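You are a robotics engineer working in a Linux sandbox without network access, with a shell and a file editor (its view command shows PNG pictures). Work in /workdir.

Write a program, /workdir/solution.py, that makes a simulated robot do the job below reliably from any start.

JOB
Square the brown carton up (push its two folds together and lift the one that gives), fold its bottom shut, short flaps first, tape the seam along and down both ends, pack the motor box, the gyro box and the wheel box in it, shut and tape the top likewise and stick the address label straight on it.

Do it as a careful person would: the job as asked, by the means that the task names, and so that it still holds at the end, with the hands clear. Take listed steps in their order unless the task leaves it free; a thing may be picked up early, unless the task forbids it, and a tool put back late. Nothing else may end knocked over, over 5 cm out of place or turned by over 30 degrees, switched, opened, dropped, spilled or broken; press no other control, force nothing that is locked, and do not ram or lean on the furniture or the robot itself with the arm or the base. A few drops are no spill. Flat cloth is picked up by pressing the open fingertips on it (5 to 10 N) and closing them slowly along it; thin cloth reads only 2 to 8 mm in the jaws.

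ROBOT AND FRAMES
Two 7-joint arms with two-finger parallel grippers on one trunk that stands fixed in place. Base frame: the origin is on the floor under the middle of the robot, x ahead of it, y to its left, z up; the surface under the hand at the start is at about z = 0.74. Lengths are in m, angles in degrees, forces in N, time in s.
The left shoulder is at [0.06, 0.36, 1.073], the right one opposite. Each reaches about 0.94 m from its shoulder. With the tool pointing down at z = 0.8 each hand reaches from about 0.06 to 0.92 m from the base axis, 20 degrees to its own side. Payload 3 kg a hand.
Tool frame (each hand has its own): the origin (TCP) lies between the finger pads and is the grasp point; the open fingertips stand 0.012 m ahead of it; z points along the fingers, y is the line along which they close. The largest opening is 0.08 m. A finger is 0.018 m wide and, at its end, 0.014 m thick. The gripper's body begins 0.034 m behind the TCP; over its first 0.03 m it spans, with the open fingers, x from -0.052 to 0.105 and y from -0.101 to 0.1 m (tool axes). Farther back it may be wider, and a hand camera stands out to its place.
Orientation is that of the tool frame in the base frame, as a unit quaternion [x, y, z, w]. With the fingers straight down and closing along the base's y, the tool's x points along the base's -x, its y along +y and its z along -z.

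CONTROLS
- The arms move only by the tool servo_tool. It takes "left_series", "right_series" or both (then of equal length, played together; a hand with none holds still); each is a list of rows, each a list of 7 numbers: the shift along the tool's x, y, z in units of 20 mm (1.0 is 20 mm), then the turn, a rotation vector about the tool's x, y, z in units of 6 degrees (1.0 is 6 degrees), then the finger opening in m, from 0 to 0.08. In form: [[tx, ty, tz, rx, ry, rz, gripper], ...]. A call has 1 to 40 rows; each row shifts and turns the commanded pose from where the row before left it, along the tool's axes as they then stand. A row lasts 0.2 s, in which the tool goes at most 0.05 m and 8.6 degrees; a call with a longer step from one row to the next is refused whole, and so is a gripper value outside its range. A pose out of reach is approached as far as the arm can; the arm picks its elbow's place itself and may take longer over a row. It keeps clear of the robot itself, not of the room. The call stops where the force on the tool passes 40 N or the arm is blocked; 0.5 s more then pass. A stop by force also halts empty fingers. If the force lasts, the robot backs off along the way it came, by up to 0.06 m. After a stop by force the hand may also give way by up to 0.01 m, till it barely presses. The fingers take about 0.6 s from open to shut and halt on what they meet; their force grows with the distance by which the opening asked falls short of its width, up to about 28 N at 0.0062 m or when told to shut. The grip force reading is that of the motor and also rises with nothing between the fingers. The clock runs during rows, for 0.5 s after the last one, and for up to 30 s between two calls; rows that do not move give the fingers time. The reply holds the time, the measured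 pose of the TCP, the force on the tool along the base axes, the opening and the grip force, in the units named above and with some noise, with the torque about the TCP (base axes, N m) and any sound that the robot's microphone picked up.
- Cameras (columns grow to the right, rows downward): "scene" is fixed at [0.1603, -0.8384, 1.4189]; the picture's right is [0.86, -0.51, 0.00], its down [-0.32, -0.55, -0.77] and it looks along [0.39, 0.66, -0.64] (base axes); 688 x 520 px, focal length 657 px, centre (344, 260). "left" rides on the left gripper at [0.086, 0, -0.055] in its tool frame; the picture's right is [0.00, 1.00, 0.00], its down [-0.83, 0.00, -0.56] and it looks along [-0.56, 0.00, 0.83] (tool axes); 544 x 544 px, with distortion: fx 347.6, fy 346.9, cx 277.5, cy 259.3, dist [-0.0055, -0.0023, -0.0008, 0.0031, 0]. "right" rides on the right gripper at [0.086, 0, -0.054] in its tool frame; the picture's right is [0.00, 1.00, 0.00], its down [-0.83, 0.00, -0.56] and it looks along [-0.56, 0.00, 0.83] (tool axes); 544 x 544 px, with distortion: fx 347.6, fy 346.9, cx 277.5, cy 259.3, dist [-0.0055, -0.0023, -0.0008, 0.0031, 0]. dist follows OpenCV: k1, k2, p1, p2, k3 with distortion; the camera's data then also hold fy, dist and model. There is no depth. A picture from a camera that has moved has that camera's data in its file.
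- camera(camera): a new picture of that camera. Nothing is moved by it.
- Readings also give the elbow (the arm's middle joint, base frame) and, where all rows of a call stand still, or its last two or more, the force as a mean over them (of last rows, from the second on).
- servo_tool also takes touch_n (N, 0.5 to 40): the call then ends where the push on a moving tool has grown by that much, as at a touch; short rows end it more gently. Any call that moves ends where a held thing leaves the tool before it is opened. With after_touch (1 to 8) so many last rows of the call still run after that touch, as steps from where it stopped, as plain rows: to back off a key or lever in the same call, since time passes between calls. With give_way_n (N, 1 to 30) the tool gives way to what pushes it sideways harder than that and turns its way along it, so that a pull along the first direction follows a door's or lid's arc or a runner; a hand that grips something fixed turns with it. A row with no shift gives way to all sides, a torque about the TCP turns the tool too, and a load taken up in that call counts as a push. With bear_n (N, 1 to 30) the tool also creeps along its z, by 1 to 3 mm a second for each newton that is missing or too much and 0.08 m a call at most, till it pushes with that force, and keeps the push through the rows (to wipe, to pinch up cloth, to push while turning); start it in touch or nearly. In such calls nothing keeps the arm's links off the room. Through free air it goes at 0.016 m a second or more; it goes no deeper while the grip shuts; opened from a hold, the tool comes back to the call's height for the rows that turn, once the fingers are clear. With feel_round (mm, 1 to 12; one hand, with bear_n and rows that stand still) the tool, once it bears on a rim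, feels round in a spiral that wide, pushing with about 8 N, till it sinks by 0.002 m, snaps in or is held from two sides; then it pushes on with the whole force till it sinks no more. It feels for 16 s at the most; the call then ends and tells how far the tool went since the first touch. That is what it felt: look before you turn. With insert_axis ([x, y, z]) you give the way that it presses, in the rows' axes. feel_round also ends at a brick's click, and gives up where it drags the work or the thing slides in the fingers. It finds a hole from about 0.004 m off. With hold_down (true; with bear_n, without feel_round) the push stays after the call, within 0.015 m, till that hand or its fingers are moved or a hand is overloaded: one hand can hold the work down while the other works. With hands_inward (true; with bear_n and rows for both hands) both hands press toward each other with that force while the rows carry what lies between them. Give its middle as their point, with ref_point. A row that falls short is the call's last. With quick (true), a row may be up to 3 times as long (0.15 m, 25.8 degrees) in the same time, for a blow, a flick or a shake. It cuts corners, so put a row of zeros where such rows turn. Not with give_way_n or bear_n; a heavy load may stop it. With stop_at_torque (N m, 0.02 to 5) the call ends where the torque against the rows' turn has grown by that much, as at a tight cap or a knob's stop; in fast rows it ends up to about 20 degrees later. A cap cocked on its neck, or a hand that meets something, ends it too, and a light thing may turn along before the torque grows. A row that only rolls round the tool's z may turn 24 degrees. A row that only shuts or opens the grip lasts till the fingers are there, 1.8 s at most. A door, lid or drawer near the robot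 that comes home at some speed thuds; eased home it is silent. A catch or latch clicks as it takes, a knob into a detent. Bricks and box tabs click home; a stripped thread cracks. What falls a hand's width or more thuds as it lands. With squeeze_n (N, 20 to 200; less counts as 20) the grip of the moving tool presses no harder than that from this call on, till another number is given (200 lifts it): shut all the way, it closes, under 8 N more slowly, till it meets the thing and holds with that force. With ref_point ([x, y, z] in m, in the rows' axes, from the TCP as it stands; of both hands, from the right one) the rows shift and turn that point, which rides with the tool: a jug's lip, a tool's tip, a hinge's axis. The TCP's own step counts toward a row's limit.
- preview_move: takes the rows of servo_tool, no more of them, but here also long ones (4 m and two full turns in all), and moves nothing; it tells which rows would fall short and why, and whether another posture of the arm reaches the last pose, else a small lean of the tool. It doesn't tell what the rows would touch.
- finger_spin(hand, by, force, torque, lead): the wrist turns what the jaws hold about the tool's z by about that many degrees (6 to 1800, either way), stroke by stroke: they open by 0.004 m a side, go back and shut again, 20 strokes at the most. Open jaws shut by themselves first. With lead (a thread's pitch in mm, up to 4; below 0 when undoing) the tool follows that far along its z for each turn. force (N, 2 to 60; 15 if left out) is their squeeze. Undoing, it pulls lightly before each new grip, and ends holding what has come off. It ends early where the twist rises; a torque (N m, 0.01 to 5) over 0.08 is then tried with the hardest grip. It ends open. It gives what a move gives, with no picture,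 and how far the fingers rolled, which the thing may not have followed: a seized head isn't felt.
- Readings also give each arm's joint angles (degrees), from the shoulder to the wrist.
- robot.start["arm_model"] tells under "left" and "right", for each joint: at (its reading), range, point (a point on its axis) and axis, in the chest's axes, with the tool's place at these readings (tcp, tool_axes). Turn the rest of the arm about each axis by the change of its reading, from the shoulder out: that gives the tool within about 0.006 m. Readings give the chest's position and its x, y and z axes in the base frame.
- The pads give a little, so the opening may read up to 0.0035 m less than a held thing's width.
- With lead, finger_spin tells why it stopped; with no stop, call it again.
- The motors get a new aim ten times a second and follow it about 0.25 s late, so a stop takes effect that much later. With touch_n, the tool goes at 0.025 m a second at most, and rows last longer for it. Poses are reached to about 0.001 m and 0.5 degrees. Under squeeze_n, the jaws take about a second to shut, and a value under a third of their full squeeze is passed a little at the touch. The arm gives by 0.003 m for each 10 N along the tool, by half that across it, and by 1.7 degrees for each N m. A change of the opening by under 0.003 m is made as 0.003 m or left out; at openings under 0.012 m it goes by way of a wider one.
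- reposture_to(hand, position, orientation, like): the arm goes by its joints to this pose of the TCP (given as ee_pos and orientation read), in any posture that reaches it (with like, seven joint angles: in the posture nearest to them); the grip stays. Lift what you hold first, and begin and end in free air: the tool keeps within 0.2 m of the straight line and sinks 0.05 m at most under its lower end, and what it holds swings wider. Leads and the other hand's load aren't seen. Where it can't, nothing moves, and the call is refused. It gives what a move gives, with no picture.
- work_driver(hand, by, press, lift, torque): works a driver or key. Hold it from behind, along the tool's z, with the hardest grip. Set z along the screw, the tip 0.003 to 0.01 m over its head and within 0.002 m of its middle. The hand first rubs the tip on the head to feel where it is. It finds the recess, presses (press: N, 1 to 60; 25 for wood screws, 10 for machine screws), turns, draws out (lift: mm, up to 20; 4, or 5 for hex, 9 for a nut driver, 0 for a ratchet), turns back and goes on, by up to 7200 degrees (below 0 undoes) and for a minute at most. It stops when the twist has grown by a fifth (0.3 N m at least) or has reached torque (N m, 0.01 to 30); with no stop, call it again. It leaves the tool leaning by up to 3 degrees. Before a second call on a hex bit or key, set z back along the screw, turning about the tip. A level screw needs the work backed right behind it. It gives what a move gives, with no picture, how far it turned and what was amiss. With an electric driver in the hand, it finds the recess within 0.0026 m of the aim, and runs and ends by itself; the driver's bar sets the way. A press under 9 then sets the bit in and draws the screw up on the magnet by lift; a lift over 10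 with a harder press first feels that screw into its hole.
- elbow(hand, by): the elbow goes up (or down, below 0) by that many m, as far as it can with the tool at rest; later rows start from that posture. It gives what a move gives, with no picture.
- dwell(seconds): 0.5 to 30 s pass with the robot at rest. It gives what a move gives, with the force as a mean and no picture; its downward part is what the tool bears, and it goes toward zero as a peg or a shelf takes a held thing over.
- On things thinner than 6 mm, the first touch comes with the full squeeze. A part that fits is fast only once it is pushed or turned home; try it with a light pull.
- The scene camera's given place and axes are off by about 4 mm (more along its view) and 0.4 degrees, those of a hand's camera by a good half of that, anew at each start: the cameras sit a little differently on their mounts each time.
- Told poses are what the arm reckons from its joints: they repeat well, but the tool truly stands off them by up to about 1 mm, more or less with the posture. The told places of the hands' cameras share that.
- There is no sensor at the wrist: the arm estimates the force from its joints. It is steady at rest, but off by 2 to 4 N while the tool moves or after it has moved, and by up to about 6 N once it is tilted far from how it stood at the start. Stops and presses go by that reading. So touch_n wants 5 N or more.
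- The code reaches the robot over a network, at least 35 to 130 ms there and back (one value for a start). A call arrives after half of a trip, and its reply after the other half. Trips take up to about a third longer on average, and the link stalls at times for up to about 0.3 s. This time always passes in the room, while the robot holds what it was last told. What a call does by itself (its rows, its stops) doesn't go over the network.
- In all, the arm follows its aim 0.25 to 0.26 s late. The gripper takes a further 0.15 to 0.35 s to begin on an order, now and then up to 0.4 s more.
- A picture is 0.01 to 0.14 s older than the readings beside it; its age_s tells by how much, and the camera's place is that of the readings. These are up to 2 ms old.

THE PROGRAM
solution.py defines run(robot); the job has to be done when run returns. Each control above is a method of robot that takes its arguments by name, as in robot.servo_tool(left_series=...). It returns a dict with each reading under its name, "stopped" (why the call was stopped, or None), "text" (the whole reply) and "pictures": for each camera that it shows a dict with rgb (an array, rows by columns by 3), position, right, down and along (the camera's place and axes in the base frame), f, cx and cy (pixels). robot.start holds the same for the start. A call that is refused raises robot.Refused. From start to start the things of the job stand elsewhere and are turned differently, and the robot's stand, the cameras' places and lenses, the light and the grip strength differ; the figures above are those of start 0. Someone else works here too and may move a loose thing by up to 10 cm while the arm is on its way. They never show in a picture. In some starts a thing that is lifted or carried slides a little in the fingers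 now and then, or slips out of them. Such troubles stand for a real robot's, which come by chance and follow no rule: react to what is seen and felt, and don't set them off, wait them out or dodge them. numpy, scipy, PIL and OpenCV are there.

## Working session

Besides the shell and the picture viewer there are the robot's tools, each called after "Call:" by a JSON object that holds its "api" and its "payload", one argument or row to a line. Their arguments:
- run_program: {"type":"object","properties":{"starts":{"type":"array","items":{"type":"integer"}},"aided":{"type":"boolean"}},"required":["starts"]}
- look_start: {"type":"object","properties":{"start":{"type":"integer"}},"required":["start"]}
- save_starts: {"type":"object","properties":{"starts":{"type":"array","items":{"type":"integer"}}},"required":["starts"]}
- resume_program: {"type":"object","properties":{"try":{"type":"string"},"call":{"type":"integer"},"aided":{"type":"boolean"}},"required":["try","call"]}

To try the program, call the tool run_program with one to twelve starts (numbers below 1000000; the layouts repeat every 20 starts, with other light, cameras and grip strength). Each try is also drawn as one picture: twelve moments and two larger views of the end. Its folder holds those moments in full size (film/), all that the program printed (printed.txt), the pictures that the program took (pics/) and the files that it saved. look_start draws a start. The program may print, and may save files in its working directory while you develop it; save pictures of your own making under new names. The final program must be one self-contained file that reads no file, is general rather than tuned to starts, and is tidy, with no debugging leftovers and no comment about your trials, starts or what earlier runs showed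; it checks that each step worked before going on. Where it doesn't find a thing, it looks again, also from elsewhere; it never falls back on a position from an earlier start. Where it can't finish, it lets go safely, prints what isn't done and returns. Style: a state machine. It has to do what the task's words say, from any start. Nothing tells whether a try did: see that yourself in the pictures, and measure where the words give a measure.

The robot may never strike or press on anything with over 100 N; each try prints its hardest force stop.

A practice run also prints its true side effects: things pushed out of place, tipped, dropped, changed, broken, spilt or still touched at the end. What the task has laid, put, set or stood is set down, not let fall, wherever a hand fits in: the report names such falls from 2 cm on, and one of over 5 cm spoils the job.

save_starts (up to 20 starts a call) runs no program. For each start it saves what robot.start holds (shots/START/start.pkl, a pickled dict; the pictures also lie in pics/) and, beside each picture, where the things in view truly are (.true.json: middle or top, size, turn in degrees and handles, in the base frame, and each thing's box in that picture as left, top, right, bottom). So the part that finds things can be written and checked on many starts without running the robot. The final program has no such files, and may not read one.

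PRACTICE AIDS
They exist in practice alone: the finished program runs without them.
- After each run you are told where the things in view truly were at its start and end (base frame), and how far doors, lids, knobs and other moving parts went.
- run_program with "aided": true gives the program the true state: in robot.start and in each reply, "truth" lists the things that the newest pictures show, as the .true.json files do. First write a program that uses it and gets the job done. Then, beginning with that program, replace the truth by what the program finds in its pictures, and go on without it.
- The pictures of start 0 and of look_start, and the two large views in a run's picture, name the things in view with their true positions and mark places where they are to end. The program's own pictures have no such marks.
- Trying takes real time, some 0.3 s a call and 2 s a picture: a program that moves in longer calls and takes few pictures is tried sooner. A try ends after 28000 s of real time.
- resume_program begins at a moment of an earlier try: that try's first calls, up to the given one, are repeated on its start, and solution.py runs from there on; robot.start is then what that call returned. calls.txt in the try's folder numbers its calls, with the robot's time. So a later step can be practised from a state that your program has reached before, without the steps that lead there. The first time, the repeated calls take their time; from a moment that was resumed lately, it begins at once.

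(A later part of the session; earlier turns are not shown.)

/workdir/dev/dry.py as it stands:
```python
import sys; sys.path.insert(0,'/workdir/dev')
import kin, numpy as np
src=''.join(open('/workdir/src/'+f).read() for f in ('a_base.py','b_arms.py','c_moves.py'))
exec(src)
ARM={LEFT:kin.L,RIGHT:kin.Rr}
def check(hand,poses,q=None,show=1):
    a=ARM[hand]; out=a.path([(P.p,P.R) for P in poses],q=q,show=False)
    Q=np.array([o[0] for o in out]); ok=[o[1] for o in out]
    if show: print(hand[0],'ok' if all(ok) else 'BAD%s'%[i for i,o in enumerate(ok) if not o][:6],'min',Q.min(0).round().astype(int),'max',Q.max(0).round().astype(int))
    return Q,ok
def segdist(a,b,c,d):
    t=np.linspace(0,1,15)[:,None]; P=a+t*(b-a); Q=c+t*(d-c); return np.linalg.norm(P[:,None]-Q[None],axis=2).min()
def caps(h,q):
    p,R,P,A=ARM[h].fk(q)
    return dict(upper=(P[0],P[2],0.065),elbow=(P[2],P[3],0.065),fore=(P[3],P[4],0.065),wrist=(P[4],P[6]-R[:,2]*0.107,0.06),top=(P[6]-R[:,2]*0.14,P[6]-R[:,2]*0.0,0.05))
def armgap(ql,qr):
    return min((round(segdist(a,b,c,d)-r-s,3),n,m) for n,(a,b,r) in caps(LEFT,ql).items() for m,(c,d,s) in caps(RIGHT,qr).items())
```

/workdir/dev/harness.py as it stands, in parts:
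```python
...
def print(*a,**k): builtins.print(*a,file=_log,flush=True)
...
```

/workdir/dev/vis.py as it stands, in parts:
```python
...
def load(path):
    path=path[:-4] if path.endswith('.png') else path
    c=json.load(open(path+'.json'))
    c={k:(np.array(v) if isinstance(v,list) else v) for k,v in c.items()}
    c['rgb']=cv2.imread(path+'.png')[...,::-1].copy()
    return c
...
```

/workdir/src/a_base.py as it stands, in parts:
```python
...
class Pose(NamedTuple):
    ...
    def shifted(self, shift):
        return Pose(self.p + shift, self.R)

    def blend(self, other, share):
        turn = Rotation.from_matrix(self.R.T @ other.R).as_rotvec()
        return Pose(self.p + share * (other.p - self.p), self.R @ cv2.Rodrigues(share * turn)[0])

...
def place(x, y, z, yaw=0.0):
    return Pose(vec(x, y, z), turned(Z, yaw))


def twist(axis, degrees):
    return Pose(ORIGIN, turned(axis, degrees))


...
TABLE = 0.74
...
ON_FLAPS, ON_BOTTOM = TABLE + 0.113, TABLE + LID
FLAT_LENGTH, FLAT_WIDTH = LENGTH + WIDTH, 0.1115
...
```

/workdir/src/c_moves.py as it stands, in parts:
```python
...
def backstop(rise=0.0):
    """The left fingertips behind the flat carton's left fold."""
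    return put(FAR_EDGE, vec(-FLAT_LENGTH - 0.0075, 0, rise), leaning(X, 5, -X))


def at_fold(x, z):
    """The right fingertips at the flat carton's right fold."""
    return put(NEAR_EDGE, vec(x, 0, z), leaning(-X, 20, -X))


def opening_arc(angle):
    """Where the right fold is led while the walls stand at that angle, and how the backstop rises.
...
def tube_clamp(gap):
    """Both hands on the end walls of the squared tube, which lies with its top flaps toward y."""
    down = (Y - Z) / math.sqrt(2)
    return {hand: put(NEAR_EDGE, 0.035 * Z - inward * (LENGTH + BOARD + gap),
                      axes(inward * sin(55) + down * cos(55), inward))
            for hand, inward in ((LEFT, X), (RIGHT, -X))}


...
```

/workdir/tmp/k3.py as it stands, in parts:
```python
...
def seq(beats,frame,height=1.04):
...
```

Call:
{"api": "run_program", "payload": {
  "starts": [34,35,36,37,38,39],
  "aided": true
}}

```text
start 34: the program ran to its end; ended at 25 s after 17 calls; force stops 0; side effects: none; picture: runs/048_start34/film.png
truly, at the start (base frame, m): brown carton middle [0.451, -0.052, 0.742], turned -111.0 degrees; motor box middle [0.435, 0.248, 0.758], turned -165.0 degrees; brown carton inside top [0.415, -0.038, 0.811], turned -111.0 degrees; gyro box middle [0.34, 0.238, 0.753], turned 61.0 degrees; wheel box middle [0.358, 0.141, 0.755], turned 167.0 degrees; address label middle [0.562, 0.187, 0.815], turned -53.0 degrees; label feeder middle [0.592, 0.21, 0.777], turned -53.0 degrees; brown carton back top flap middle [0.475, -0.207, 0.75], turned to 0.0 degrees (shut 90.0, open 0.0); brown carton right top flap middle [0.462, -0.231, 0.744], turned to -0.0 degrees (shut 90.0, open 0.0); brown carton back wall middle [0.402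, -0.178, 0.75], turned to 178.0 degrees (shut 90.0, open 0.0); brown carton front top flap middle [0.525, -0.081, 0.742], turned to 0.0 degrees (shut 90.0, open 0.0); brown carton left top flap middle [0.531, -0.054, 0.748], turned to 0.0 degrees (shut 90.0, open 0.0); brown carton right wall middle [0.392, -0.204, 0.744], turned to 2.0 degrees (shut 90.0, open 0.0); red tape gun middle [0.471, -0.362, 0.769], turned -7.0 degrees; carton leaflet middle [0.79, -0.147, 0.873], turned -86.0 degrees; brown carton left wall middle [0.461, -0.026, 0.748], turned to 2.0 degrees (shut 90.0, open 0.0)
truly, at the end (base frame, m): brown carton middle [0.451, -0.052, 0.742], turned -111.0 degrees; motor box middle [0.435, 0.248, 0.758], turned -165.0 degrees; brown carton inside top [0.415, -0.038, 0.811], turned -111.0 degrees; gyro box middle [0.34, 0.238, 0.753], turned 61.0 degrees; wheel box middle [0.358, 0.141, 0.755], turned 167.0 degrees; address label middle [0.562, 0.187, 0.815], turned -53.0 degrees; label feeder middle [0.592, 0.21, 0.777], turned -53.0 degrees
truly, parts that move: brown carton back top flap turns from 90 (shut) to 0 (open) degrees: 0 at the start, 0 to 0 on the way, 0 at the end; brown carton right top flap turns from 90 (shut) to 0 (open) degrees: -0 at the start, -0 to -0 on the way, -0 at the end; brown carton back wall turns from 90 (shut) to 0 (open) degrees: 178 at the start, 178 to 178 on the way, 178 at the end; brown carton front top flap turns from 90 (shut) to 0 (open) degrees: 0 at the start, 0 to 0 on the way, 0 at the end; brown carton left top flap turns from 90 (shut) to 0 (open) degrees: 0 at the start, 0 to 0 on the way, 0 at the end; brown carton right wall turns from 90 (shut) to 0 (open) degrees: 2 at the start, 2 to 2 on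 the way, 2 at the end; brown carton left wall turns from 90 (shut) to 0 (open) degrees: 2 at the start, 2 to 2 on the way, 2 at the end; brown carton left bottom flap turns from 90 (shut) to 0 (open) degrees: 0 at the start, 0 to 0 on the way, 0 at the end

start 35: the program ran to its end; ended at 30 s after 17 calls; force stops 0; side effects: none; picture: runs/048_start35/film.png
truly, at the start (base frame, m): motor box middle [0.341, 0.057, 0.758], turned 18.0 degrees; brown carton inside top [0.289, -0.104, 0.811], turned -88.0 degrees; gyro box middle [0.36, 0.184, 0.753], turned 96.0 degrees; wheel box middle [0.457, 0.165, 0.755], turned -121.0 degrees; address label middle [0.566, 0.121, 0.815], turned -72.0 degrees; carton leaflet middle [0.786, -0.2, 0.873], turned -81.0 degrees; label feeder middle [0.602, 0.132, 0.777], turned -72.0 degrees; brown carton back top flap middle [0.412, -0.235, 0.75], turned to 0.0 degrees (shut 90.0, open 0.0); brown carton right top flap middle [0.409, -0.262, 0.744], turned to -0.0 degrees (shut 90.0, open 0.0); red tape gun middle [0.454, -0.432, 0.769], turned -7.0 degrees; brown carton left top flap middle [0.402, -0.072, 0.748], turned to 0.0 degrees (shut 90.0, open 0.0); brown carton front top flap middle [0.407, -0.1, 0.742], turned to 0.0 degrees (shut 90.0, open 0.0); yellow video lead middle [0.63, 0.525, 0.743]
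truly, at the end (base frame, m): brown carton middle [0.328, -0.103, 0.742], turned -88.0 degrees; motor box middle [0.341, 0.057, 0.758], turned 18.0 degrees; brown carton inside top [0.289, -0.104, 0.811], turned -88.0 degrees; gyro box middle [0.36, 0.184, 0.753], turned 96.0 degrees; wheel box middle [0.457, 0.165, 0.755], turned -121.0 degrees; address label middle [0.566, 0.121, 0.815], turned -72.0 degrees; new propeller middle [0.449, -0.56, 0.765], turned 0.0 degrees
truly, parts that move: brown carton back top flap turns from 90 (shut) to 0 (open) degrees: 0 at the start, 0 to 0 on the way, 0 at the end; brown carton right top flap turns from 90 (shut) to 0 (open) degrees: -0 at the start, -0 to -0 on the way, -0 at the end; brown carton left top flap turns from 90 (shut) to 0 (open) degrees: 0 at the start, 0 to 0 on the way, 0 at the end; brown carton front top flap turns from 90 (shut) to 0 (open) degrees: 0 at the start, 0 to 0 on the way, 0 at the end; brown carton right wall turns from 90 (shut) to 0 (open) degrees: 2 at the start, 2 to 2 on the way, 2 at the end; brown carton back wall turns from 90 (shut) to 0 (open) degrees: 178 at the start, 178 to 178 on the way, 178 at the end; brown carton right bottom flap turns from 90 (shut) to 0 (open) degrees: -0 at the start, -0 to -0 on the way, -0 at the end; brown carton back bottom flap turns from 90 (shut) to 0 (open) degrees: 0 at the start, 0 to 0 on the way, 0 at the end

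start 36: the program ran to its end; ended at 24 s after 17 calls; force stops 0; side effects: none; picture: runs/048_start36/film.png
truly, at the start (base frame, m): brown carton middle [0.467, -0.186, 0.742], turned -1.0 degrees; motor box middle [0.39, 0.089, 0.758], turned 152.0 degrees; brown carton inside top [0.466, -0.225, 0.811], turned -1.0 degrees; gyro box middle [0.466, 0.177, 0.753], turned -90.0 degrees; wheel box middle [0.505, 0.01, 0.755], turned 76.0 degrees; address label middle [0.616, 0.101, 0.815], turned -107.0 degrees; brown carton back bottom flap middle [0.6, -0.268, 0.75], turned to 0.0 degrees (shut 90.0, open 0.0); red tape gun middle [0.534, -0.424, 0.769], turned -6.0 degrees; brown carton front bottom flap middle [0.465, -0.265, 0.742], turned to 0.0 degrees (shut 90.0, open 0.0); brown carton left bottom flap middle [0.437, -0.26, 0.748], turned to 0.0 degrees (shut 90.0, open 0.0); brown carton back wall middle [0.602, -0.189, 0.75], turned to 178.0 degrees (shut 90.0, open 0.0); brown carton left wall middle [0.439, -0.185, 0.748], turned to 2.0 degrees (shut 90.0, open 0.0); brown carton back top flap middle [0.604, -0.11, 0.75], turned to 0.0 degrees (shut 90.0, open 0.0); brown carton left top flap middle [0.441, -0.11, 0.748], turned to 0.0 degrees (shut 90.0, open 0.0); brown carton front top flap middle [0.469, -0.107, 0.742], turned to 0.0 degrees (shut 90.0, open 0.0); label feeder middle [0.652, 0.09, 0.777], turned -107.0 degrees
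truly, at the end (base frame, m): brown carton middle [0.467, -0.186, 0.742], turned -1.0 degrees; motor box middle [0.39, 0.089, 0.758], turned 152.0 degrees; brown carton inside top [0.466, -0.225, 0.811], turned -1.0 degrees; gyro box middle [0.466, 0.177, 0.753], turned -90.0 degrees; wheel box middle [0.505, 0.01, 0.755], turned 76.0 degrees; address label middle [0.616, 0.101, 0.815], turned -107.0 degrees
truly, parts that move: brown carton back bottom flap turns from 90 (shut) to 0 (open) degrees: 0 at the start, 0 to 0 on the way, 0 at the end; brown carton front bottom flap turns from 90 (shut) to 0 (open) degrees: 0 at the start, 0 to 0 on the way, 0 at the end; brown carton left bottom flap turns from 90 (shut) to 0 (open) degrees: 0 at the start, 0 to 0 on the way, 0 at the end; brown carton back wall turns from 90 (shut) to 0 (open) degrees: 178 at the start, 178 to 178 on the way, 178 at the end; brown carton left wall turns from 90 (shut) to 0 (open) degrees: 2 at the start, 2 to 2 on the way, 2 at the end; brown carton back top flap turns from 90 (shut) to 0 (open) degrees: 0 at the start, 0 to 0 on the way, 0 at the end; brown carton left top flap turns from 90 (shut) to 0 (open) degrees: 0 at the start, 0 to 0 on the way, 0 at the end; brown carton front top flap turns from 90 (shut) to 0 (open) degrees: 0 at the start, 0 to 0 on the way, 0 at the end

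start 37: the program ran to its end; ended at 24 s after 17 calls; force stops 0; side effects: none; picture: runs/048_start37/film.png
truly, at the start (base frame, m): brown carton middle [0.572, -0.144, 0.742], turned -89.0 degrees; motor box middle [0.391, -0.056, 0.758], turned -91.0 degrees; brown carton inside top [0.534, -0.144, 0.811], turned -89.0 degrees; gyro box middle [0.469, 0.01, 0.753], turned 58.0 degrees; wheel box middle [0.56, 0.103, 0.755], turned 12.0 degrees; address label middle [0.691, 0.046, 0.815], turned -107.0 degrees; red tape gun middle [0.545, -0.435, 0.769], turned -11.0 degrees; brown carton back bottom flap middle [0.495, -0.28, 0.75], turned to 0.0 degrees (shut 90.0, open 0.0); brown carton right bottom flap middle [0.5, -0.308, 0.744], turned to -0.0 degrees (shut 90.0, open 0.0); brown carton back wall middle [0.574, -0.279, 0.75], turned to 178.0 degrees (shut 90.0, open 0.0); label feeder middle [0.728, 0.035, 0.777], turned -107.0 degrees; brown carton back top flap middle [0.653, -0.278, 0.75], turned to 0.0 degrees (shut 90.0, open 0.0); brown carton front bottom flap middle [0.493, -0.145, 0.742], turned to 0.0 degrees (shut 90.0, open 0.0); brown carton left bottom flap middle [0.497, -0.117, 0.748], turned to 0.0 degrees (shut 90.0, open 0.0); brown carton left wall middle [0.572, -0.116, 0.748], turned to 2.0 degrees (shut 90.0, open 0.0); brown carton left top flap middle [0.647, -0.115, 0.748], turned to 0.0 degrees (shut 90.0, open 0.0)
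truly, at the end (base frame, m): brown carton middle [0.572, -0.144, 0.742], turned -89.0 degrees; motor box middle [0.391, -0.056, 0.758], turned -91.0 degrees; gyro box middle [0.469, 0.01, 0.753], turned 58.0 degrees; wheel box middle [0.56, 0.103, 0.755], turned 12.0 degrees; address label middle [0.691, 0.046, 0.815], turned -107.0 degrees; yellow video lead middle [0.73, 0.425, 0.743]
truly, parts that move: brown carton back bottom flap turns from 90 (shut) to 0 (open) degrees: 0 at the start, 0 to 0 on the way, 0 at the end; brown carton right bottom flap turns from 90 (shut) to 0 (open) degrees: -0 at the start, -0 to -0 on the way, -0 at the end; brown carton back wall turns from 90 (shut) to 0 (open) degrees: 178 at the start, 178 to 178 on the way, 178 at the end; brown carton back top flap turns from 90 (shut) to 0 (open) degrees: 0 at the start, 0 to 0 on the way, 0 at the end; brown carton front bottom flap turns from 90 (shut) to 0 (open) degrees: 0 at the start, 0 to 0 on the way, 0 at the end; brown carton left bottom flap turns from 90 (shut) to 0 (open) degrees: 0 at the start, 0 to 0 on the way, 0 at the end; brown carton left wall turns from 90 (shut) to 0 (open) degrees: 2 at the start, 2 to 2 on the way, 2 at the end; brown carton left top flap turns from 90 (shut) to 0 (open) degrees: 0 at the start, 0 to 0 on the way, 0 at the end

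start 38: the program ran to its end; ended at 24 s after 17 calls; force stops 0; side effects: none; picture: runs/048_start38/film.png
truly, at the start (base frame, m): brown carton middle [0.499, -0.193, 0.742], turned -116.0 degrees; motor box middle [0.344, 0.009, 0.758], turned -91.0 degrees; brown carton inside top [0.464, -0.176, 0.811], turned -116.0 degrees; gyro box middle [0.353, -0.082, 0.753], turned 95.0 degrees; wheel box middle [0.433, 0.055, 0.755], turned -95.0 degrees; address label middle [0.635, 0.001, 0.815], turned -68.0 degrees; label feeder middle [0.67, 0.015, 0.777], turned -68.0 degrees; brown carton back top flap middle [0.511, -0.349, 0.75], turned to 0.0 degrees (shut 90.0, open 0.0); brown carton right top flap middle [0.496, -0.372, 0.744], turned to -0.0 degrees (shut 90.0, open 0.0); red tape gun middle [0.561, -0.511, 0.769], turned -2.0 degrees; brown carton back wall middle [0.44, -0.314, 0.75], turned to 178.0 degrees (shut 90.0, open 0.0); brown carton right wall middle [0.428, -0.339, 0.744], turned to 2.0 degrees (shut 90.0, open 0.0); brown carton front top flap middle [0.57, -0.227, 0.742], turned to 0.0 degrees (shut 90.0, open 0.0); brown carton left top flap middle [0.578, -0.201, 0.748], turned to 0.0 degrees (shut 90.0, open 0.0); brown carton back bottom flap middle [0.369, -0.28, 0.75], turned to 0.0 degrees (shut 90.0, open 0.0); brown carton right bottom flap middle [0.36, -0.307, 0.744], turned to -0.0 degrees (shut 90.0, open 0.0)
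truly, at the end (base frame, m): brown carton middle [0.499, -0.193, 0.742], turned -116.0 degrees; motor box middle [0.344, 0.009, 0.758], turned -91.0 degrees; brown carton inside top [0.464, -0.176, 0.811], turned -116.0 degrees; gyro box middle [0.353, -0.082, 0.753], turned 95.0 degrees; wheel box middle [0.433, 0.055, 0.755], turned -95.0 degrees; address label middle [0.635, 0.001, 0.815], turned -68.0 degrees
truly, parts that move: brown carton back top flap turns from 90 (shut) to 0 (open) degrees: 0 at the start, 0 to 0 on the way, 0 at the end; brown carton right top flap turns from 90 (shut) to 0 (open) degrees: -0 at the start, -0 to -0 on the way, -0 at the end; brown carton back wall turns from 90 (shut) to 0 (open) degrees: 178 at the start, 178 to 178 on the way, 178 at the end; brown carton right wall turns from 90 (shut) to 0 (open) degrees: 2 at the start, 2 to 2 on the way, 2 at the end; brown carton front top flap turns from 90 (shut) to 0 (open) degrees: 0 at the start, 0 to 0 on the way, 0 at the end; brown carton left top flap turns from 90 (shut) to 0 (open) degrees: 0 at the start, 0 to 0 on the way, 0 at the end; brown carton back bottom flap turns from 90 (shut) to 0 (open) degrees: 0 at the start, 0 to 0 on the way, 0 at the end; brown carton right bottom flap turns from 90 (shut) to 0 (open) degrees: -0 at the start, -0 to -0 on the way, -0 at the end

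start 39: the program ran to its end; ended at 25 s after 17 calls; force stops 0; side effects: none; picture: runs/048_start39/film.png
truly, at the start (base frame, m): brown carton middle [0.493, -0.158, 0.742], turned -22.0 degrees; motor box middle [0.37, 0.043, 0.758], turned 42.0 degrees; brown carton inside top [0.478, -0.194, 0.811], turned -22.0 degrees; gyro box middle [0.385, 0.213, 0.753], turned 41.0 degrees; wheel box middle [0.511, 0.178, 0.755], turned -134.0 degrees; address label middle [0.553, 0.053, 0.815], turned -109.0 degrees; red tape gun middle [0.548, -0.417, 0.769], turned 18.0 degrees; label feeder middle [0.589, 0.04, 0.777], turned -109.0 degrees; brown carton back bottom flap middle [0.588, -0.283, 0.75], turned to 0.0 degrees (shut 90.0, open 0.0); brown carton back wall middle [0.618, -0.21, 0.75], turned to 178.0 degrees (shut 90.0, open 0.0); brown carton front bottom flap middle [0.463, -0.232, 0.742], turned to 0.0 degrees (shut 90.0, open 0.0); brown carton left bottom flap middle [0.439, -0.218, 0.748], turned to 0.0 degrees (shut 90.0, open 0.0); brown carton left wall middle [0.467, -0.148, 0.748], turned to 2.0 degrees (shut 90.0, open 0.0); brown carton back top flap middle [0.648, -0.136, 0.75], turned to 0.0 degrees (shut 90.0, open 0.0); new propeller middle [0.499, -0.56, 0.765], turned 0.0 degrees; brown carton left top flap middle [0.496, -0.078, 0.748], turned to 0.0 degrees (shut 90.0, open 0.0)
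truly, at the end (base frame, m): brown carton middle [0.493, -0.158, 0.742], turned -22.0 degrees; motor box middle [0.37, 0.043, 0.758], turned 42.0 degrees; brown carton inside top [0.478, -0.194, 0.811], turned -22.0 degrees; gyro box middle [0.385, 0.213, 0.753], turned 41.0 degrees; wheel box middle [0.511, 0.178, 0.755], turned -134.0 degrees; address label middle [0.553, 0.053, 0.815], turned -109.0 degrees; yellow video lead middle [0.68, 0.525, 0.743]; yellow video plug middle [0.797, 0.502, 0.746], turned -90.0 degrees; yellow video plug middle [0.797, 0.548, 0.746], turned -90.0 degrees; new propeller middle [0.499, -0.56, 0.765], turned 0.0 degrees
truly, parts that move: brown carton back bottom flap turns from 90 (shut) to 0 (open) degrees: 0 at the start, 0 to 0 on the way, 0 at the end; brown carton back wall turns from 90 (shut) to 0 (open) degrees: 178 at the start, 178 to 178 on the way, 178 at the end; brown carton front bottom flap turns from 90 (shut) to 0 (open) degrees: 0 at the start, 0 to 0 on the way, 0 at the end; brown carton left bottom flap turns from 90 (shut) to 0 (open) degrees: 0 at the start, 0 to 0 on the way, 0 at the end; brown carton left wall turns from 90 (shut) to 0 (open) degrees: 2 at the start, 2 to 2 on the way, 2 at the end; brown carton back top flap turns from 90 (shut) to 0 (open) degrees: 0 at the start, 0 to 0 on the way, 0 at the end; brown carton left top flap turns from 90 (shut) to 0 (open) degrees: 0 at the start, 0 to 0 on the way, 0 at the end; brown carton front top flap turns from 90 (shut) to 0 (open) degrees: 0 at the start, 0 to 0 on the way, 0 at the end
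```

```bash
cd /workdir; cat runs/048*/log.txt | cut -c1-400; cat > dev/lay.py <<'E'
import pickle,glob,numpy as np
def truth(s):
    T={}
    for f in sorted(glob.glob('/workdir/runs/04[678]_start%d/data/*.pkl'%(20+s))): T.update(pickle.load(open(f,'rb'))['T'])
    return T
if __name__=='__main__':
    for s in range(20):
        T=truth(s); f=lambda n:('%5.2f %5.2f %4.0f'%(*T[n]['centre'][:2],T[n]['yaw']) if n in T else '       -        ')
        print('%2d'%s,'|'.join(f(n) for n in('C','label feeder','red tape gun','carton leaflet','new propeller')))
E
python3 dev/lay.py
```

```text
 0  0.48 -0.25 -110| 0.61 -0.05  -88| 0.54 -0.53   -4|       -        | 0.45 -0.71    0
 1  0.47 -0.27   -1| 0.63 -0.07  -91| 0.54 -0.55   10| 0.83 -0.25  -90| 0.45 -0.71    0
 2  0.54 -0.10  -80| 0.74  0.00 -102| 0.57 -0.39   18|       -        | 0.55 -0.56    0
 3  0.41 -0.20 -111| 0.59 -0.02 -116| 0.44 -0.50   -7| 0.80 -0.24  -85| 0.45 -0.66    0
 4  0.57 -0.23    3| 0.78  0.01 -113| 0.67 -0.45   16|       -        |       -        
 5  0.52 -0.07  -90| 0.69  0.13  -90| 0.55 -0.43    2|       -        | 0.55 -0.56    0
 6  0.50 -0.11  -95| 0.66  0.13  -59| 0.59 -0.45   -9|       -        | 0.50 -0.56    0
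 7  0.48 -0.15  -34| 0.65  0.17  -90| 0.51 -0.44    9| 0.86 -0.27  -88| 0.50 -0.56    0
 8  0.57 -0.17  -94| 0.72  0.06  -82| 0.59 -0.51   13| 0.92 -0.29  -93| 0.55 -0.66    0
 9  0.39 -0.06  -82| 0.61  0.17 -115| 0.54 -0.34    1| 0.81 -0.07  -90| 0.45 -0.51    0
10  0.54 -0.15 -100| 0.61  0.08  -78| 0.49 -0.45   12| 0.78 -0.23  -90| 0.45 -0.61    0
11  0.42 -0.12  -90| 0.58  0.08  -90| 0.45 -0.48    2| 0.82 -0.21  -90| 0.45 -0.61    0
12  0.40 -0.15  -94| 0.66  0.04  -94| 0.55 -0.48   -9| 0.88 -0.26  -91| 0.50 -0.61    0
13  0.52 -0.19 -117| 0.62  0.04 -103| 0.49 -0.52   -9| 0.80 -0.32  -92| 0.45 -0.66    0
14  0.45 -0.05 -111| 0.59  0.21  -53| 0.47 -0.36   -7| 0.79 -0.15  -86| 0.45 -0.51    0
15  0.33 -0.10  -88| 0.60  0.13  -72| 0.45 -0.43   -7| 0.79 -0.20  -81| 0.45 -0.56    0
16  0.47 -0.19   -1| 0.65  0.09 -107| 0.53 -0.42   -6| 0.85 -0.23  -90| 0.50 -0.56    0
17  0.57 -0.14  -89| 0.73  0.04 -107| 0.55 -0.43  -11| 0.91 -0.29  -92| 0.55 -0.66    0
18  0.50 -0.19 -116| 0.67  0.01  -68| 0.56 -0.51   -2| 0.88 -0.26  -90| 0.50 -0.66    0
19  0.49 -0.16  -22| 0.59  0.04 -109| 0.55 -0.42   18| 0.87 -0.12  -85| 0.50 -0.56    0
```

```bash
cd /workdir; cat > tmp/k5.py <<'E'
exec(open('/workdir/tmp/k3.py').read().split('def tests')[0])
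def tests(F):
    r={}
    start={LEFT: backstop(0.007), RIGHT: at_fold(FLAT_LENGTH + 0.01, 0.0082)}
    beats=[start]+[{LEFT: backstop(rise), RIGHT: at_fold(x, z)} for x, z, rise in map(opening_arc,(30,60,98))]
    away=beats[-1][LEFT].shifted(-0.08*X+0.22*Z)
    beats+=[{LEFT:away,RIGHT:at_fold(*opening_arc(a)[:2])} for a in(98,130)]
    r['sq']=seq(beats,F)
    tube=F@place(-0.03,0,0.071); w=lambda F,b:{h:F@p for h,p in b.items()}
    goal=place(0.52,-0.17,ON_FLAPS,-90)
    ways=[tube.shifted(0.1*Z),tube]+[tube.shifted(0.08 * Z).blend(goal.shifted(0.04 * Z), share) @ twist(X, -90 * share) for share in(0,.33,.66,1)]
    r['st']=seq([w(f,tube_clamp(0)) for f in ways],place(0,0,0))
    return r
def one(k): return k,tests(place(k[0],k[1],TABLE,k[2]))
if __name__=='__main__':
    yaws=(-130,-110,-90,-70,-50,-30,-10,5)
    ks=list(itertools.product((0.36,0.44,0.54,0.66),(-0.08,-0.19,-0.3),yaws))
    R=dict(Pool(2).map(one,ks))
    print(' '*10,*['%-15d'%y for y in yaws])
    for k in ks[::len(yaws)]: print('%.2f %.2f'%k[:2],*['%2d/%-3d %2d/%-3d |'%(*R[(*k[:2],y)]['sq'],*R[(*k[:2],y)]['st']) for y in yaws])
E
time python3 tmp/k5.py
```

```text
           -130            -110            -90             -70             -50             -30             -10             5              
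0.36 -0.08 -9/99  -9/99  |  4/99  -9/99  |  8/99  -9/99  |  5/99  -9/99  |  1/99  -9/99  |  8/99  -9/99  | 23/99  -9/99  | 29/71  -9/44  |
0.36 -0.19 -9/99  -9/99  | -9/99  -9/89  |  4/99  -9/99  | 10/99  -9/99  | 12/99  -9/99  | 15/99  -9/99  | 17/74  -9/25  | 18/20  -9/-54 |
0.36 -0.30 -9/99  -9/99  | -9/99  -9/99  |  5/99  -9/99  |  6/99  -9/99  |  8/99   1/99  | 10/77  -9/26  | 11/-12 -9/-67 | 11/-80 -9/-107 |
0.44 -0.08 10/99  -9/99  | 14/99   6/99  | 20/99  12/99  | 10/99  -9/99  |  8/99  -9/99  | 10/99  -9/99  | 22/94   1/99  | 33/47  -9/47  |
0.44 -0.19 -9/99  -9/99  |  9/99   2/99  | 16/99  10/99  | 22/99  -9/99  | 20/99  -9/99  | 27/99  -9/99  | 30/56   1/25  | 31/14  -9/-42 |
0.44 -0.30  3/99  -9/99  |  9/99   2/99  | 17/99   1/99  | 19/99  -9/99  | 22/99  -9/99  | 24/71  -9/39  | 25/11   1/-68 | 26/-37 -9/-80 |
0.54 -0.08 23/99  -9/99  | 30/99  14/99  | 38/99  26/99  | 25/99  -9/99  | 17/99  -9/99  | 18/99   1/99  | 28/70  -9/99  | -9/15   1/45  |
0.54 -0.19 19/99  -9/99  | 25/99  17/99  | 35/99  23/99  | 35/99  -9/99  | 30/99   1/99  | 34/98   1/99  | 40/32  -9/58  | 35/-21 -9/-3  |
0.54 -0.30 -9/99  11/99  | 27/99  19/99  | 35/99  15/99  | 38/99  -9/99  | 41/99   1/99  | 43/56   1/84  | 42/-10  1/-3  | 37/-44 -9/-37 |
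0.66 -0.08 -9/99  -9/99  | 30/99  23/99  | 44/99  26/99  | 46/99   8/99  | 32/99  -9/99  | -9/99  -9/99  | -9/49  -9/-95 | -9/-18 -9/-21 |
0.66 -0.19 -9/99   4/99  | 34/99  26/99  | 46/99  26/99  | 47/99  -9/99  | 33/99   1/99  | -9/85  -9/99  | -9/5   -9/-107 | -9/-62 -9/-81 |
0.66 -0.30 -9/99  -9/99  | -9/99  26/99  | 34/99  26/99  | 43/99  -9/99  | 30/99   1/99  | -9/43  -9/99  | -9/-42 -9/11  | -9/-107 -9/-60 |
real	0m49.525s
user	1m34.613s
sys	0m0.114s
```

```bash
cd /workdir; wc -l src/* dev/*; cat src/a_base.py src/b_arms.py
```

```text
   124 src/a_base.py
   144 src/b_arms.py
   167 src/c_moves.py
   350 src/f_job.py
   120 dev/base1.py
     3 dev/build.sh
    17 dev/dry.py
    21 dev/e1.py
    70 dev/e10.py
    90 dev/e11.py
   114 dev/e12.py
   136 dev/e13.py
   138 dev/e14.py
   132 dev/e15.py
    21 dev/e16.py
    28 dev/e2.py
    32 dev/e3.py
    29 dev/e4.py
    22 dev/e5.py
    38 dev/e6.py
    23 dev/e7.py
    13 dev/e8.py
    17 dev/e9.py
    72 dev/harness.py
    56 dev/kin.py
     5 dev/last.sh
     9 dev/lay.py
   145 dev/lib0.py
    14 dev/maps.py
    14 dev/mont.py
     1 dev/stop
    37 dev/truth.py
    39 dev/vis.py
    25 dev/x1.py
    40 dev/x2.py
    42 dev/x3.py
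    20 dev/x4.py
  2368 total
"""Square, shut, tape, pack, close and label a carton with two arms."""

import math
from typing import NamedTuple

import cv2
import numpy as np
from scipy.optimize import least_squares, minimize
from scipy.spatial.transform import Rotation

# ---------------------------------------------------------------- geometry

X, Y, Z = np.eye(3)
ORIGIN = np.zeros(3)


def vec(*values):
    return np.array(values, float)


def unit(v):
    return v / np.linalg.norm(v)


def sin(degrees):
    return math.sin(math.radians(degrees))


def cos(degrees):
    return math.cos(math.radians(degrees))


def wrap(degrees, period=360):
    """The equal angle nearest to zero."""
    return (degrees + period / 2) % period - period / 2


def heading(v):
    return math.degrees(math.atan2(v[1], v[0]))


def span(start, stop, step):
    """Values after start, up to stop, at most step apart."""
    count = max(1, math.ceil(abs(stop - start) / step - 1e-9))
    return np.linspace(start, stop, count + 1)[1:]


def turned(axis, degrees):
    return cv2.Rodrigues(axis * math.radians(degrees))[0]


def axes(z, x):
    """The orientation with that z axis and its x axis nearest to x."""
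    z = unit(z)
    x = unit(x - z * (x @ z))
    return np.column_stack([x, np.cross(z, x), z])


class Pose(NamedTuple):
    p: np.ndarray
    R: np.ndarray

    def __call__(self, points):
        return self.p + np.asarray(points) @ self.R.T

    def __matmul__(self, other):
        return Pose(self(other.p), self.R @ other.R)

    def inverse(self):
        return Pose(-self.p @ self.R, self.R.T)

    def shifted(self, shift):
        return Pose(self.p + shift, self.R)

    def blend(self, other, share):
        turn = Rotation.from_matrix(self.R.T @ other.R).as_rotvec()
        return Pose(self.p + share * (other.p - self.p), self.R @ cv2.Rodrigues(share * turn)[0])

    def angle_to(self, other):
        return math.degrees(math.acos(np.clip((np.trace(self.R.T @ other.R) - 1) / 2, -1, 1)))

    @property
    def yaw(self):
        return heading(self.R[:, 0])


def place(x, y, z, yaw=0.0):
    return Pose(vec(x, y, z), turned(Z, yaw))


def twist(axis, degrees):
    return Pose(ORIGIN, turned(axis, degrees))


def put(own, point, R):
    """The pose with orientation R whose own point lies at point."""
    return Pose(point - R @ own, R)


# ---------------------------------------------------------------- the things

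TABLE = 0.74

# The carton's frame lies in the middle of its walls, x along the seam, z toward the end in work.
LENGTH, WIDTH = 0.095, 0.0675  # half of the inside
BOARD = 0.0035
FLAP = 0.067
SHORT_HINGE, LONG_HINGE, LID = 0.0415, 0.0455, 0.0465
ON_FLAPS, ON_BOTTOM = TABLE + 0.113, TABLE + LID
FLAT_LENGTH, FLAT_WIDTH = LENGTH + WIDTH, 0.1115

BOXES = {"motor box": vec(0.068, 0.048, 0.036), "gyro box": vec(0.060, 0.042, 0.026),
         "wheel box": vec(0.086, 0.045, 0.030)}

# The gun's frame lies where its handle is gripped, x toward the roller, y toward the roll.
GUN_HEIGHT = TABLE + 0.029
ROLLER = vec(0.194, -0.033, 0)
ROLL = vec(0.0875, 0.0265, 0)
TAIL = 0.052  # of tape down each end


class Trouble(Exception):
    """A step did not go as it should."""


# ---------------------------------------------------------------- the arms

HANDS = LEFT, RIGHT = "left", "right"
SIDE = {LEFT: 1, RIGHT: -1}
SHOULDER = {hand: vec(0.06, 0.36 * SIDE[hand], 1.073) for hand in HANDS}
DOWN = axes(-Z, -X)
WRIST_MIDDLE = -45
CLEAR_HEIGHT = 1.04
PARK = {LEFT: Pose(vec(0.44, 0.24, 1.08), DOWN), RIGHT: Pose(vec(0.46, -0.42, 1.08), DOWN)}
PARK_JOINTS = {LEFT: [18, -25, 0, 145, 0, 60, 18], RIGHT: [-9, -24, 0, 144, 0, 60, -9]}


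def lean_and_spin(R):
    """Splits an orientation into a lean from the vertical and a spin from DOWN."""
    axis = np.cross(-Z, R[:, 2])
    size = np.linalg.norm(axis)
    lean = axis / size * math.atan2(size, -R[2, 2]) if size > 1e-9 else ORIGIN
    return lean, heading(-cv2.Rodrigues(-lean)[0] @ R[:, 0])


def wrist_angle(hand, pose, near=WRIST_MIDDLE):
    """About what the last joint reads at that pose, and the spin that goes with it."""
    bearing = heading(pose.p - SHOULDER[hand])
    angle = near + wrap(SIDE[hand] * (lean_and_spin(pose.R)[1] - bearing) - near)
    return angle, bearing + SIDE[hand] * angle


class Arms:
    """Moves the hands through poses given in the base frame."""

    def __init__(self, robot):
        self.robot = robot
        self.reading = robot.start
        self.aim = {hand: self.pose(hand) for hand in HANDS}
        self.opening = {hand: float(np.clip(self.gap(hand), 0, 0.08)) for hand in HANDS}
        self.heard = ""

    def pose(self, hand):
        turn = Rotation.from_quat(self.reading[hand + "_orientation"])
        return Pose(vec(*self.reading[hand + "_ee_pos"]), turn.as_matrix())

    def gap(self, hand):
        return self.reading[hand + "_finger_gap"]

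    def force(self, hand):
        return vec(*self.reading[hand + "_ft_force"])

    def take(self, reading):
        self.reading = reading
        self.heard += " ".join(str(value) for key, value in reading.items() if "heard" in key)

    def dwell(self, seconds):
        self.take(self.robot.dwell(seconds=seconds))

    def settle(self, hands=HANDS):
        """Takes the measured poses for the commanded ones."""
        for hand in hands:
            self.aim[hand] = self.pose(hand)

    def rows(self, hand, poses):
        rows, last = [], self.aim[hand]
        for pose in poses:
            step = last.inverse() @ pose
            turn = Rotation.from_matrix(step.R).as_rotvec(degrees=True)
            rows.append([*map(float, step.p / 0.02), *map(float, turn / 6), self.opening[hand]])
            last = pose
        return rows

    def play(self, paths, **options):
        """One row for each pose. Tells whether a touch that was asked for ended it."""
        count = len(next(iter(paths.values())))
        for first in range(0, count, 40):
            part = {hand: path[first:first + 40] for hand, path in paths.items()}
            series = {hand + "_series": self.rows(hand, path) for hand, path in part.items()}
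            self.take(self.robot.servo_tool(**series, **options))
            self.aim.update({hand: path[-1] for hand, path in part.items()})
            stopped = self.reading["stopped"]
            if stopped and "touch_n" in options and "changed by" in stopped:
                self.settle(paths)
                return True
            if stopped:
                self.settle()
                raise Trouble("a move was stopped: " + stopped.split(";")[0].split(" (the")[0])
            if "out of reach" in self.reading["text"]:
                self.settle(paths)
                raise Trouble("a pose was out of reach")
        return False

    def move(self, ways, opening=None, step=0.04, turn=8, **options):
        """Straight lines from pose to pose; with two hands, their poses are reached together."""
        if opening is not None:
            self.opening.update({hand: float(opening) for hand in ways})
        paths = {hand: [] for hand in ways}
        now = {hand: self.aim[hand] for hand in ways}
        for goals in zip(*ways.values()):
            goals = dict(zip(ways, goals))
            size = max(max(np.linalg.norm(goal.p - now[hand].p) / step, goal.angle_to(now[hand]) / turn)
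                       for hand, goal in goals.items())
            for hand, goal in goals.items():
                paths[hand] += [now[hand].blend(goal, share) for share in span(0, 1, 1 / max(size, 1))]
            now = goals
        return self.play(paths, **options)

    def shift(self, hands, by, **options):
        return self.move({hand: [self.aim[hand].shifted(by)] for hand in hands}, **options)

    def grip(self, hand, opening, **options):
        self.move({hand: [self.aim[hand]]}, opening=opening, **options)

    def flight(self, hand, goal, height):
        """Up, over and down, turning the way that the wrist allows."""
        start = self.aim[hand]
        spins = (wrist_angle(hand, start, self.reading[hand + "_joint angles"][6])[1],
                 wrist_angle(hand, goal)[1])
        leans = lean_and_spin(start.R)[0], lean_and_spin(goal.R)[0]
        ends = [pose.shifted(Z * max(0, height - pose.p[2])) for pose in (start, goal)]
        size = max(np.linalg.norm(ends[1].p - ends[0].p) / 0.045,
                   math.hypot(spins[1] - spins[0], math.degrees(np.linalg.norm(leans[1] - leans[0]))) / 7.5)
        over = [Pose(ends[0].p + share * (ends[1].p - ends[0].p),
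                     cv2.Rodrigues(leans[0] + share * (leans[1] - leans[0]))[0]
                     @ turned(Z, spins[0] + share * (spins[1] - spins[0])) @ DOWN)
                for share in span(0, 1, 1 / max(size, 1))]
        return [ends[0]], over, [goal]

    def travel(self, goals, opening=None, height=CLEAR_HEIGHT):
        """Takes hands through free air, keeping above that height on the way."""
        ways = {hand: [] for hand in goals}
        for legs in zip(*(self.flight(hand, goal, height) for hand, goal in goals.items())):
            count = max(map(len, legs))
            for hand, leg in zip(goals, legs):
                ways[hand] += leg + leg[-1:] * (count - len(leg))
        self.move(ways, opening=opening, step=0.048, turn=8.4)


    def park(self, hands=HANDS):
        """Takes the hands out of the way, and elbows that have wandered back to their usual places."""
        self.travel({hand: PARK[hand] for hand in hands})
        for hand in hands:
            if np.abs(vec(*self.reading[hand + "_joint angles"]) - PARK_JOINTS[hand]).max() > 15:
                print('   reposture', hand, self.reading[hand + "_joint angles"], self.reading['time_s'])
                self.take(self.robot.reposture_to(hand=hand, position=PARK[hand].p.tolist(), like=PARK_JOINTS[hand],
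                                                  orientation=Rotation.from_matrix(DOWN).as_quat().tolist()))
                print('   ->', self.reading[hand + "_joint angles"], self.reading['time_s'], self.reading['text'][:150])
```

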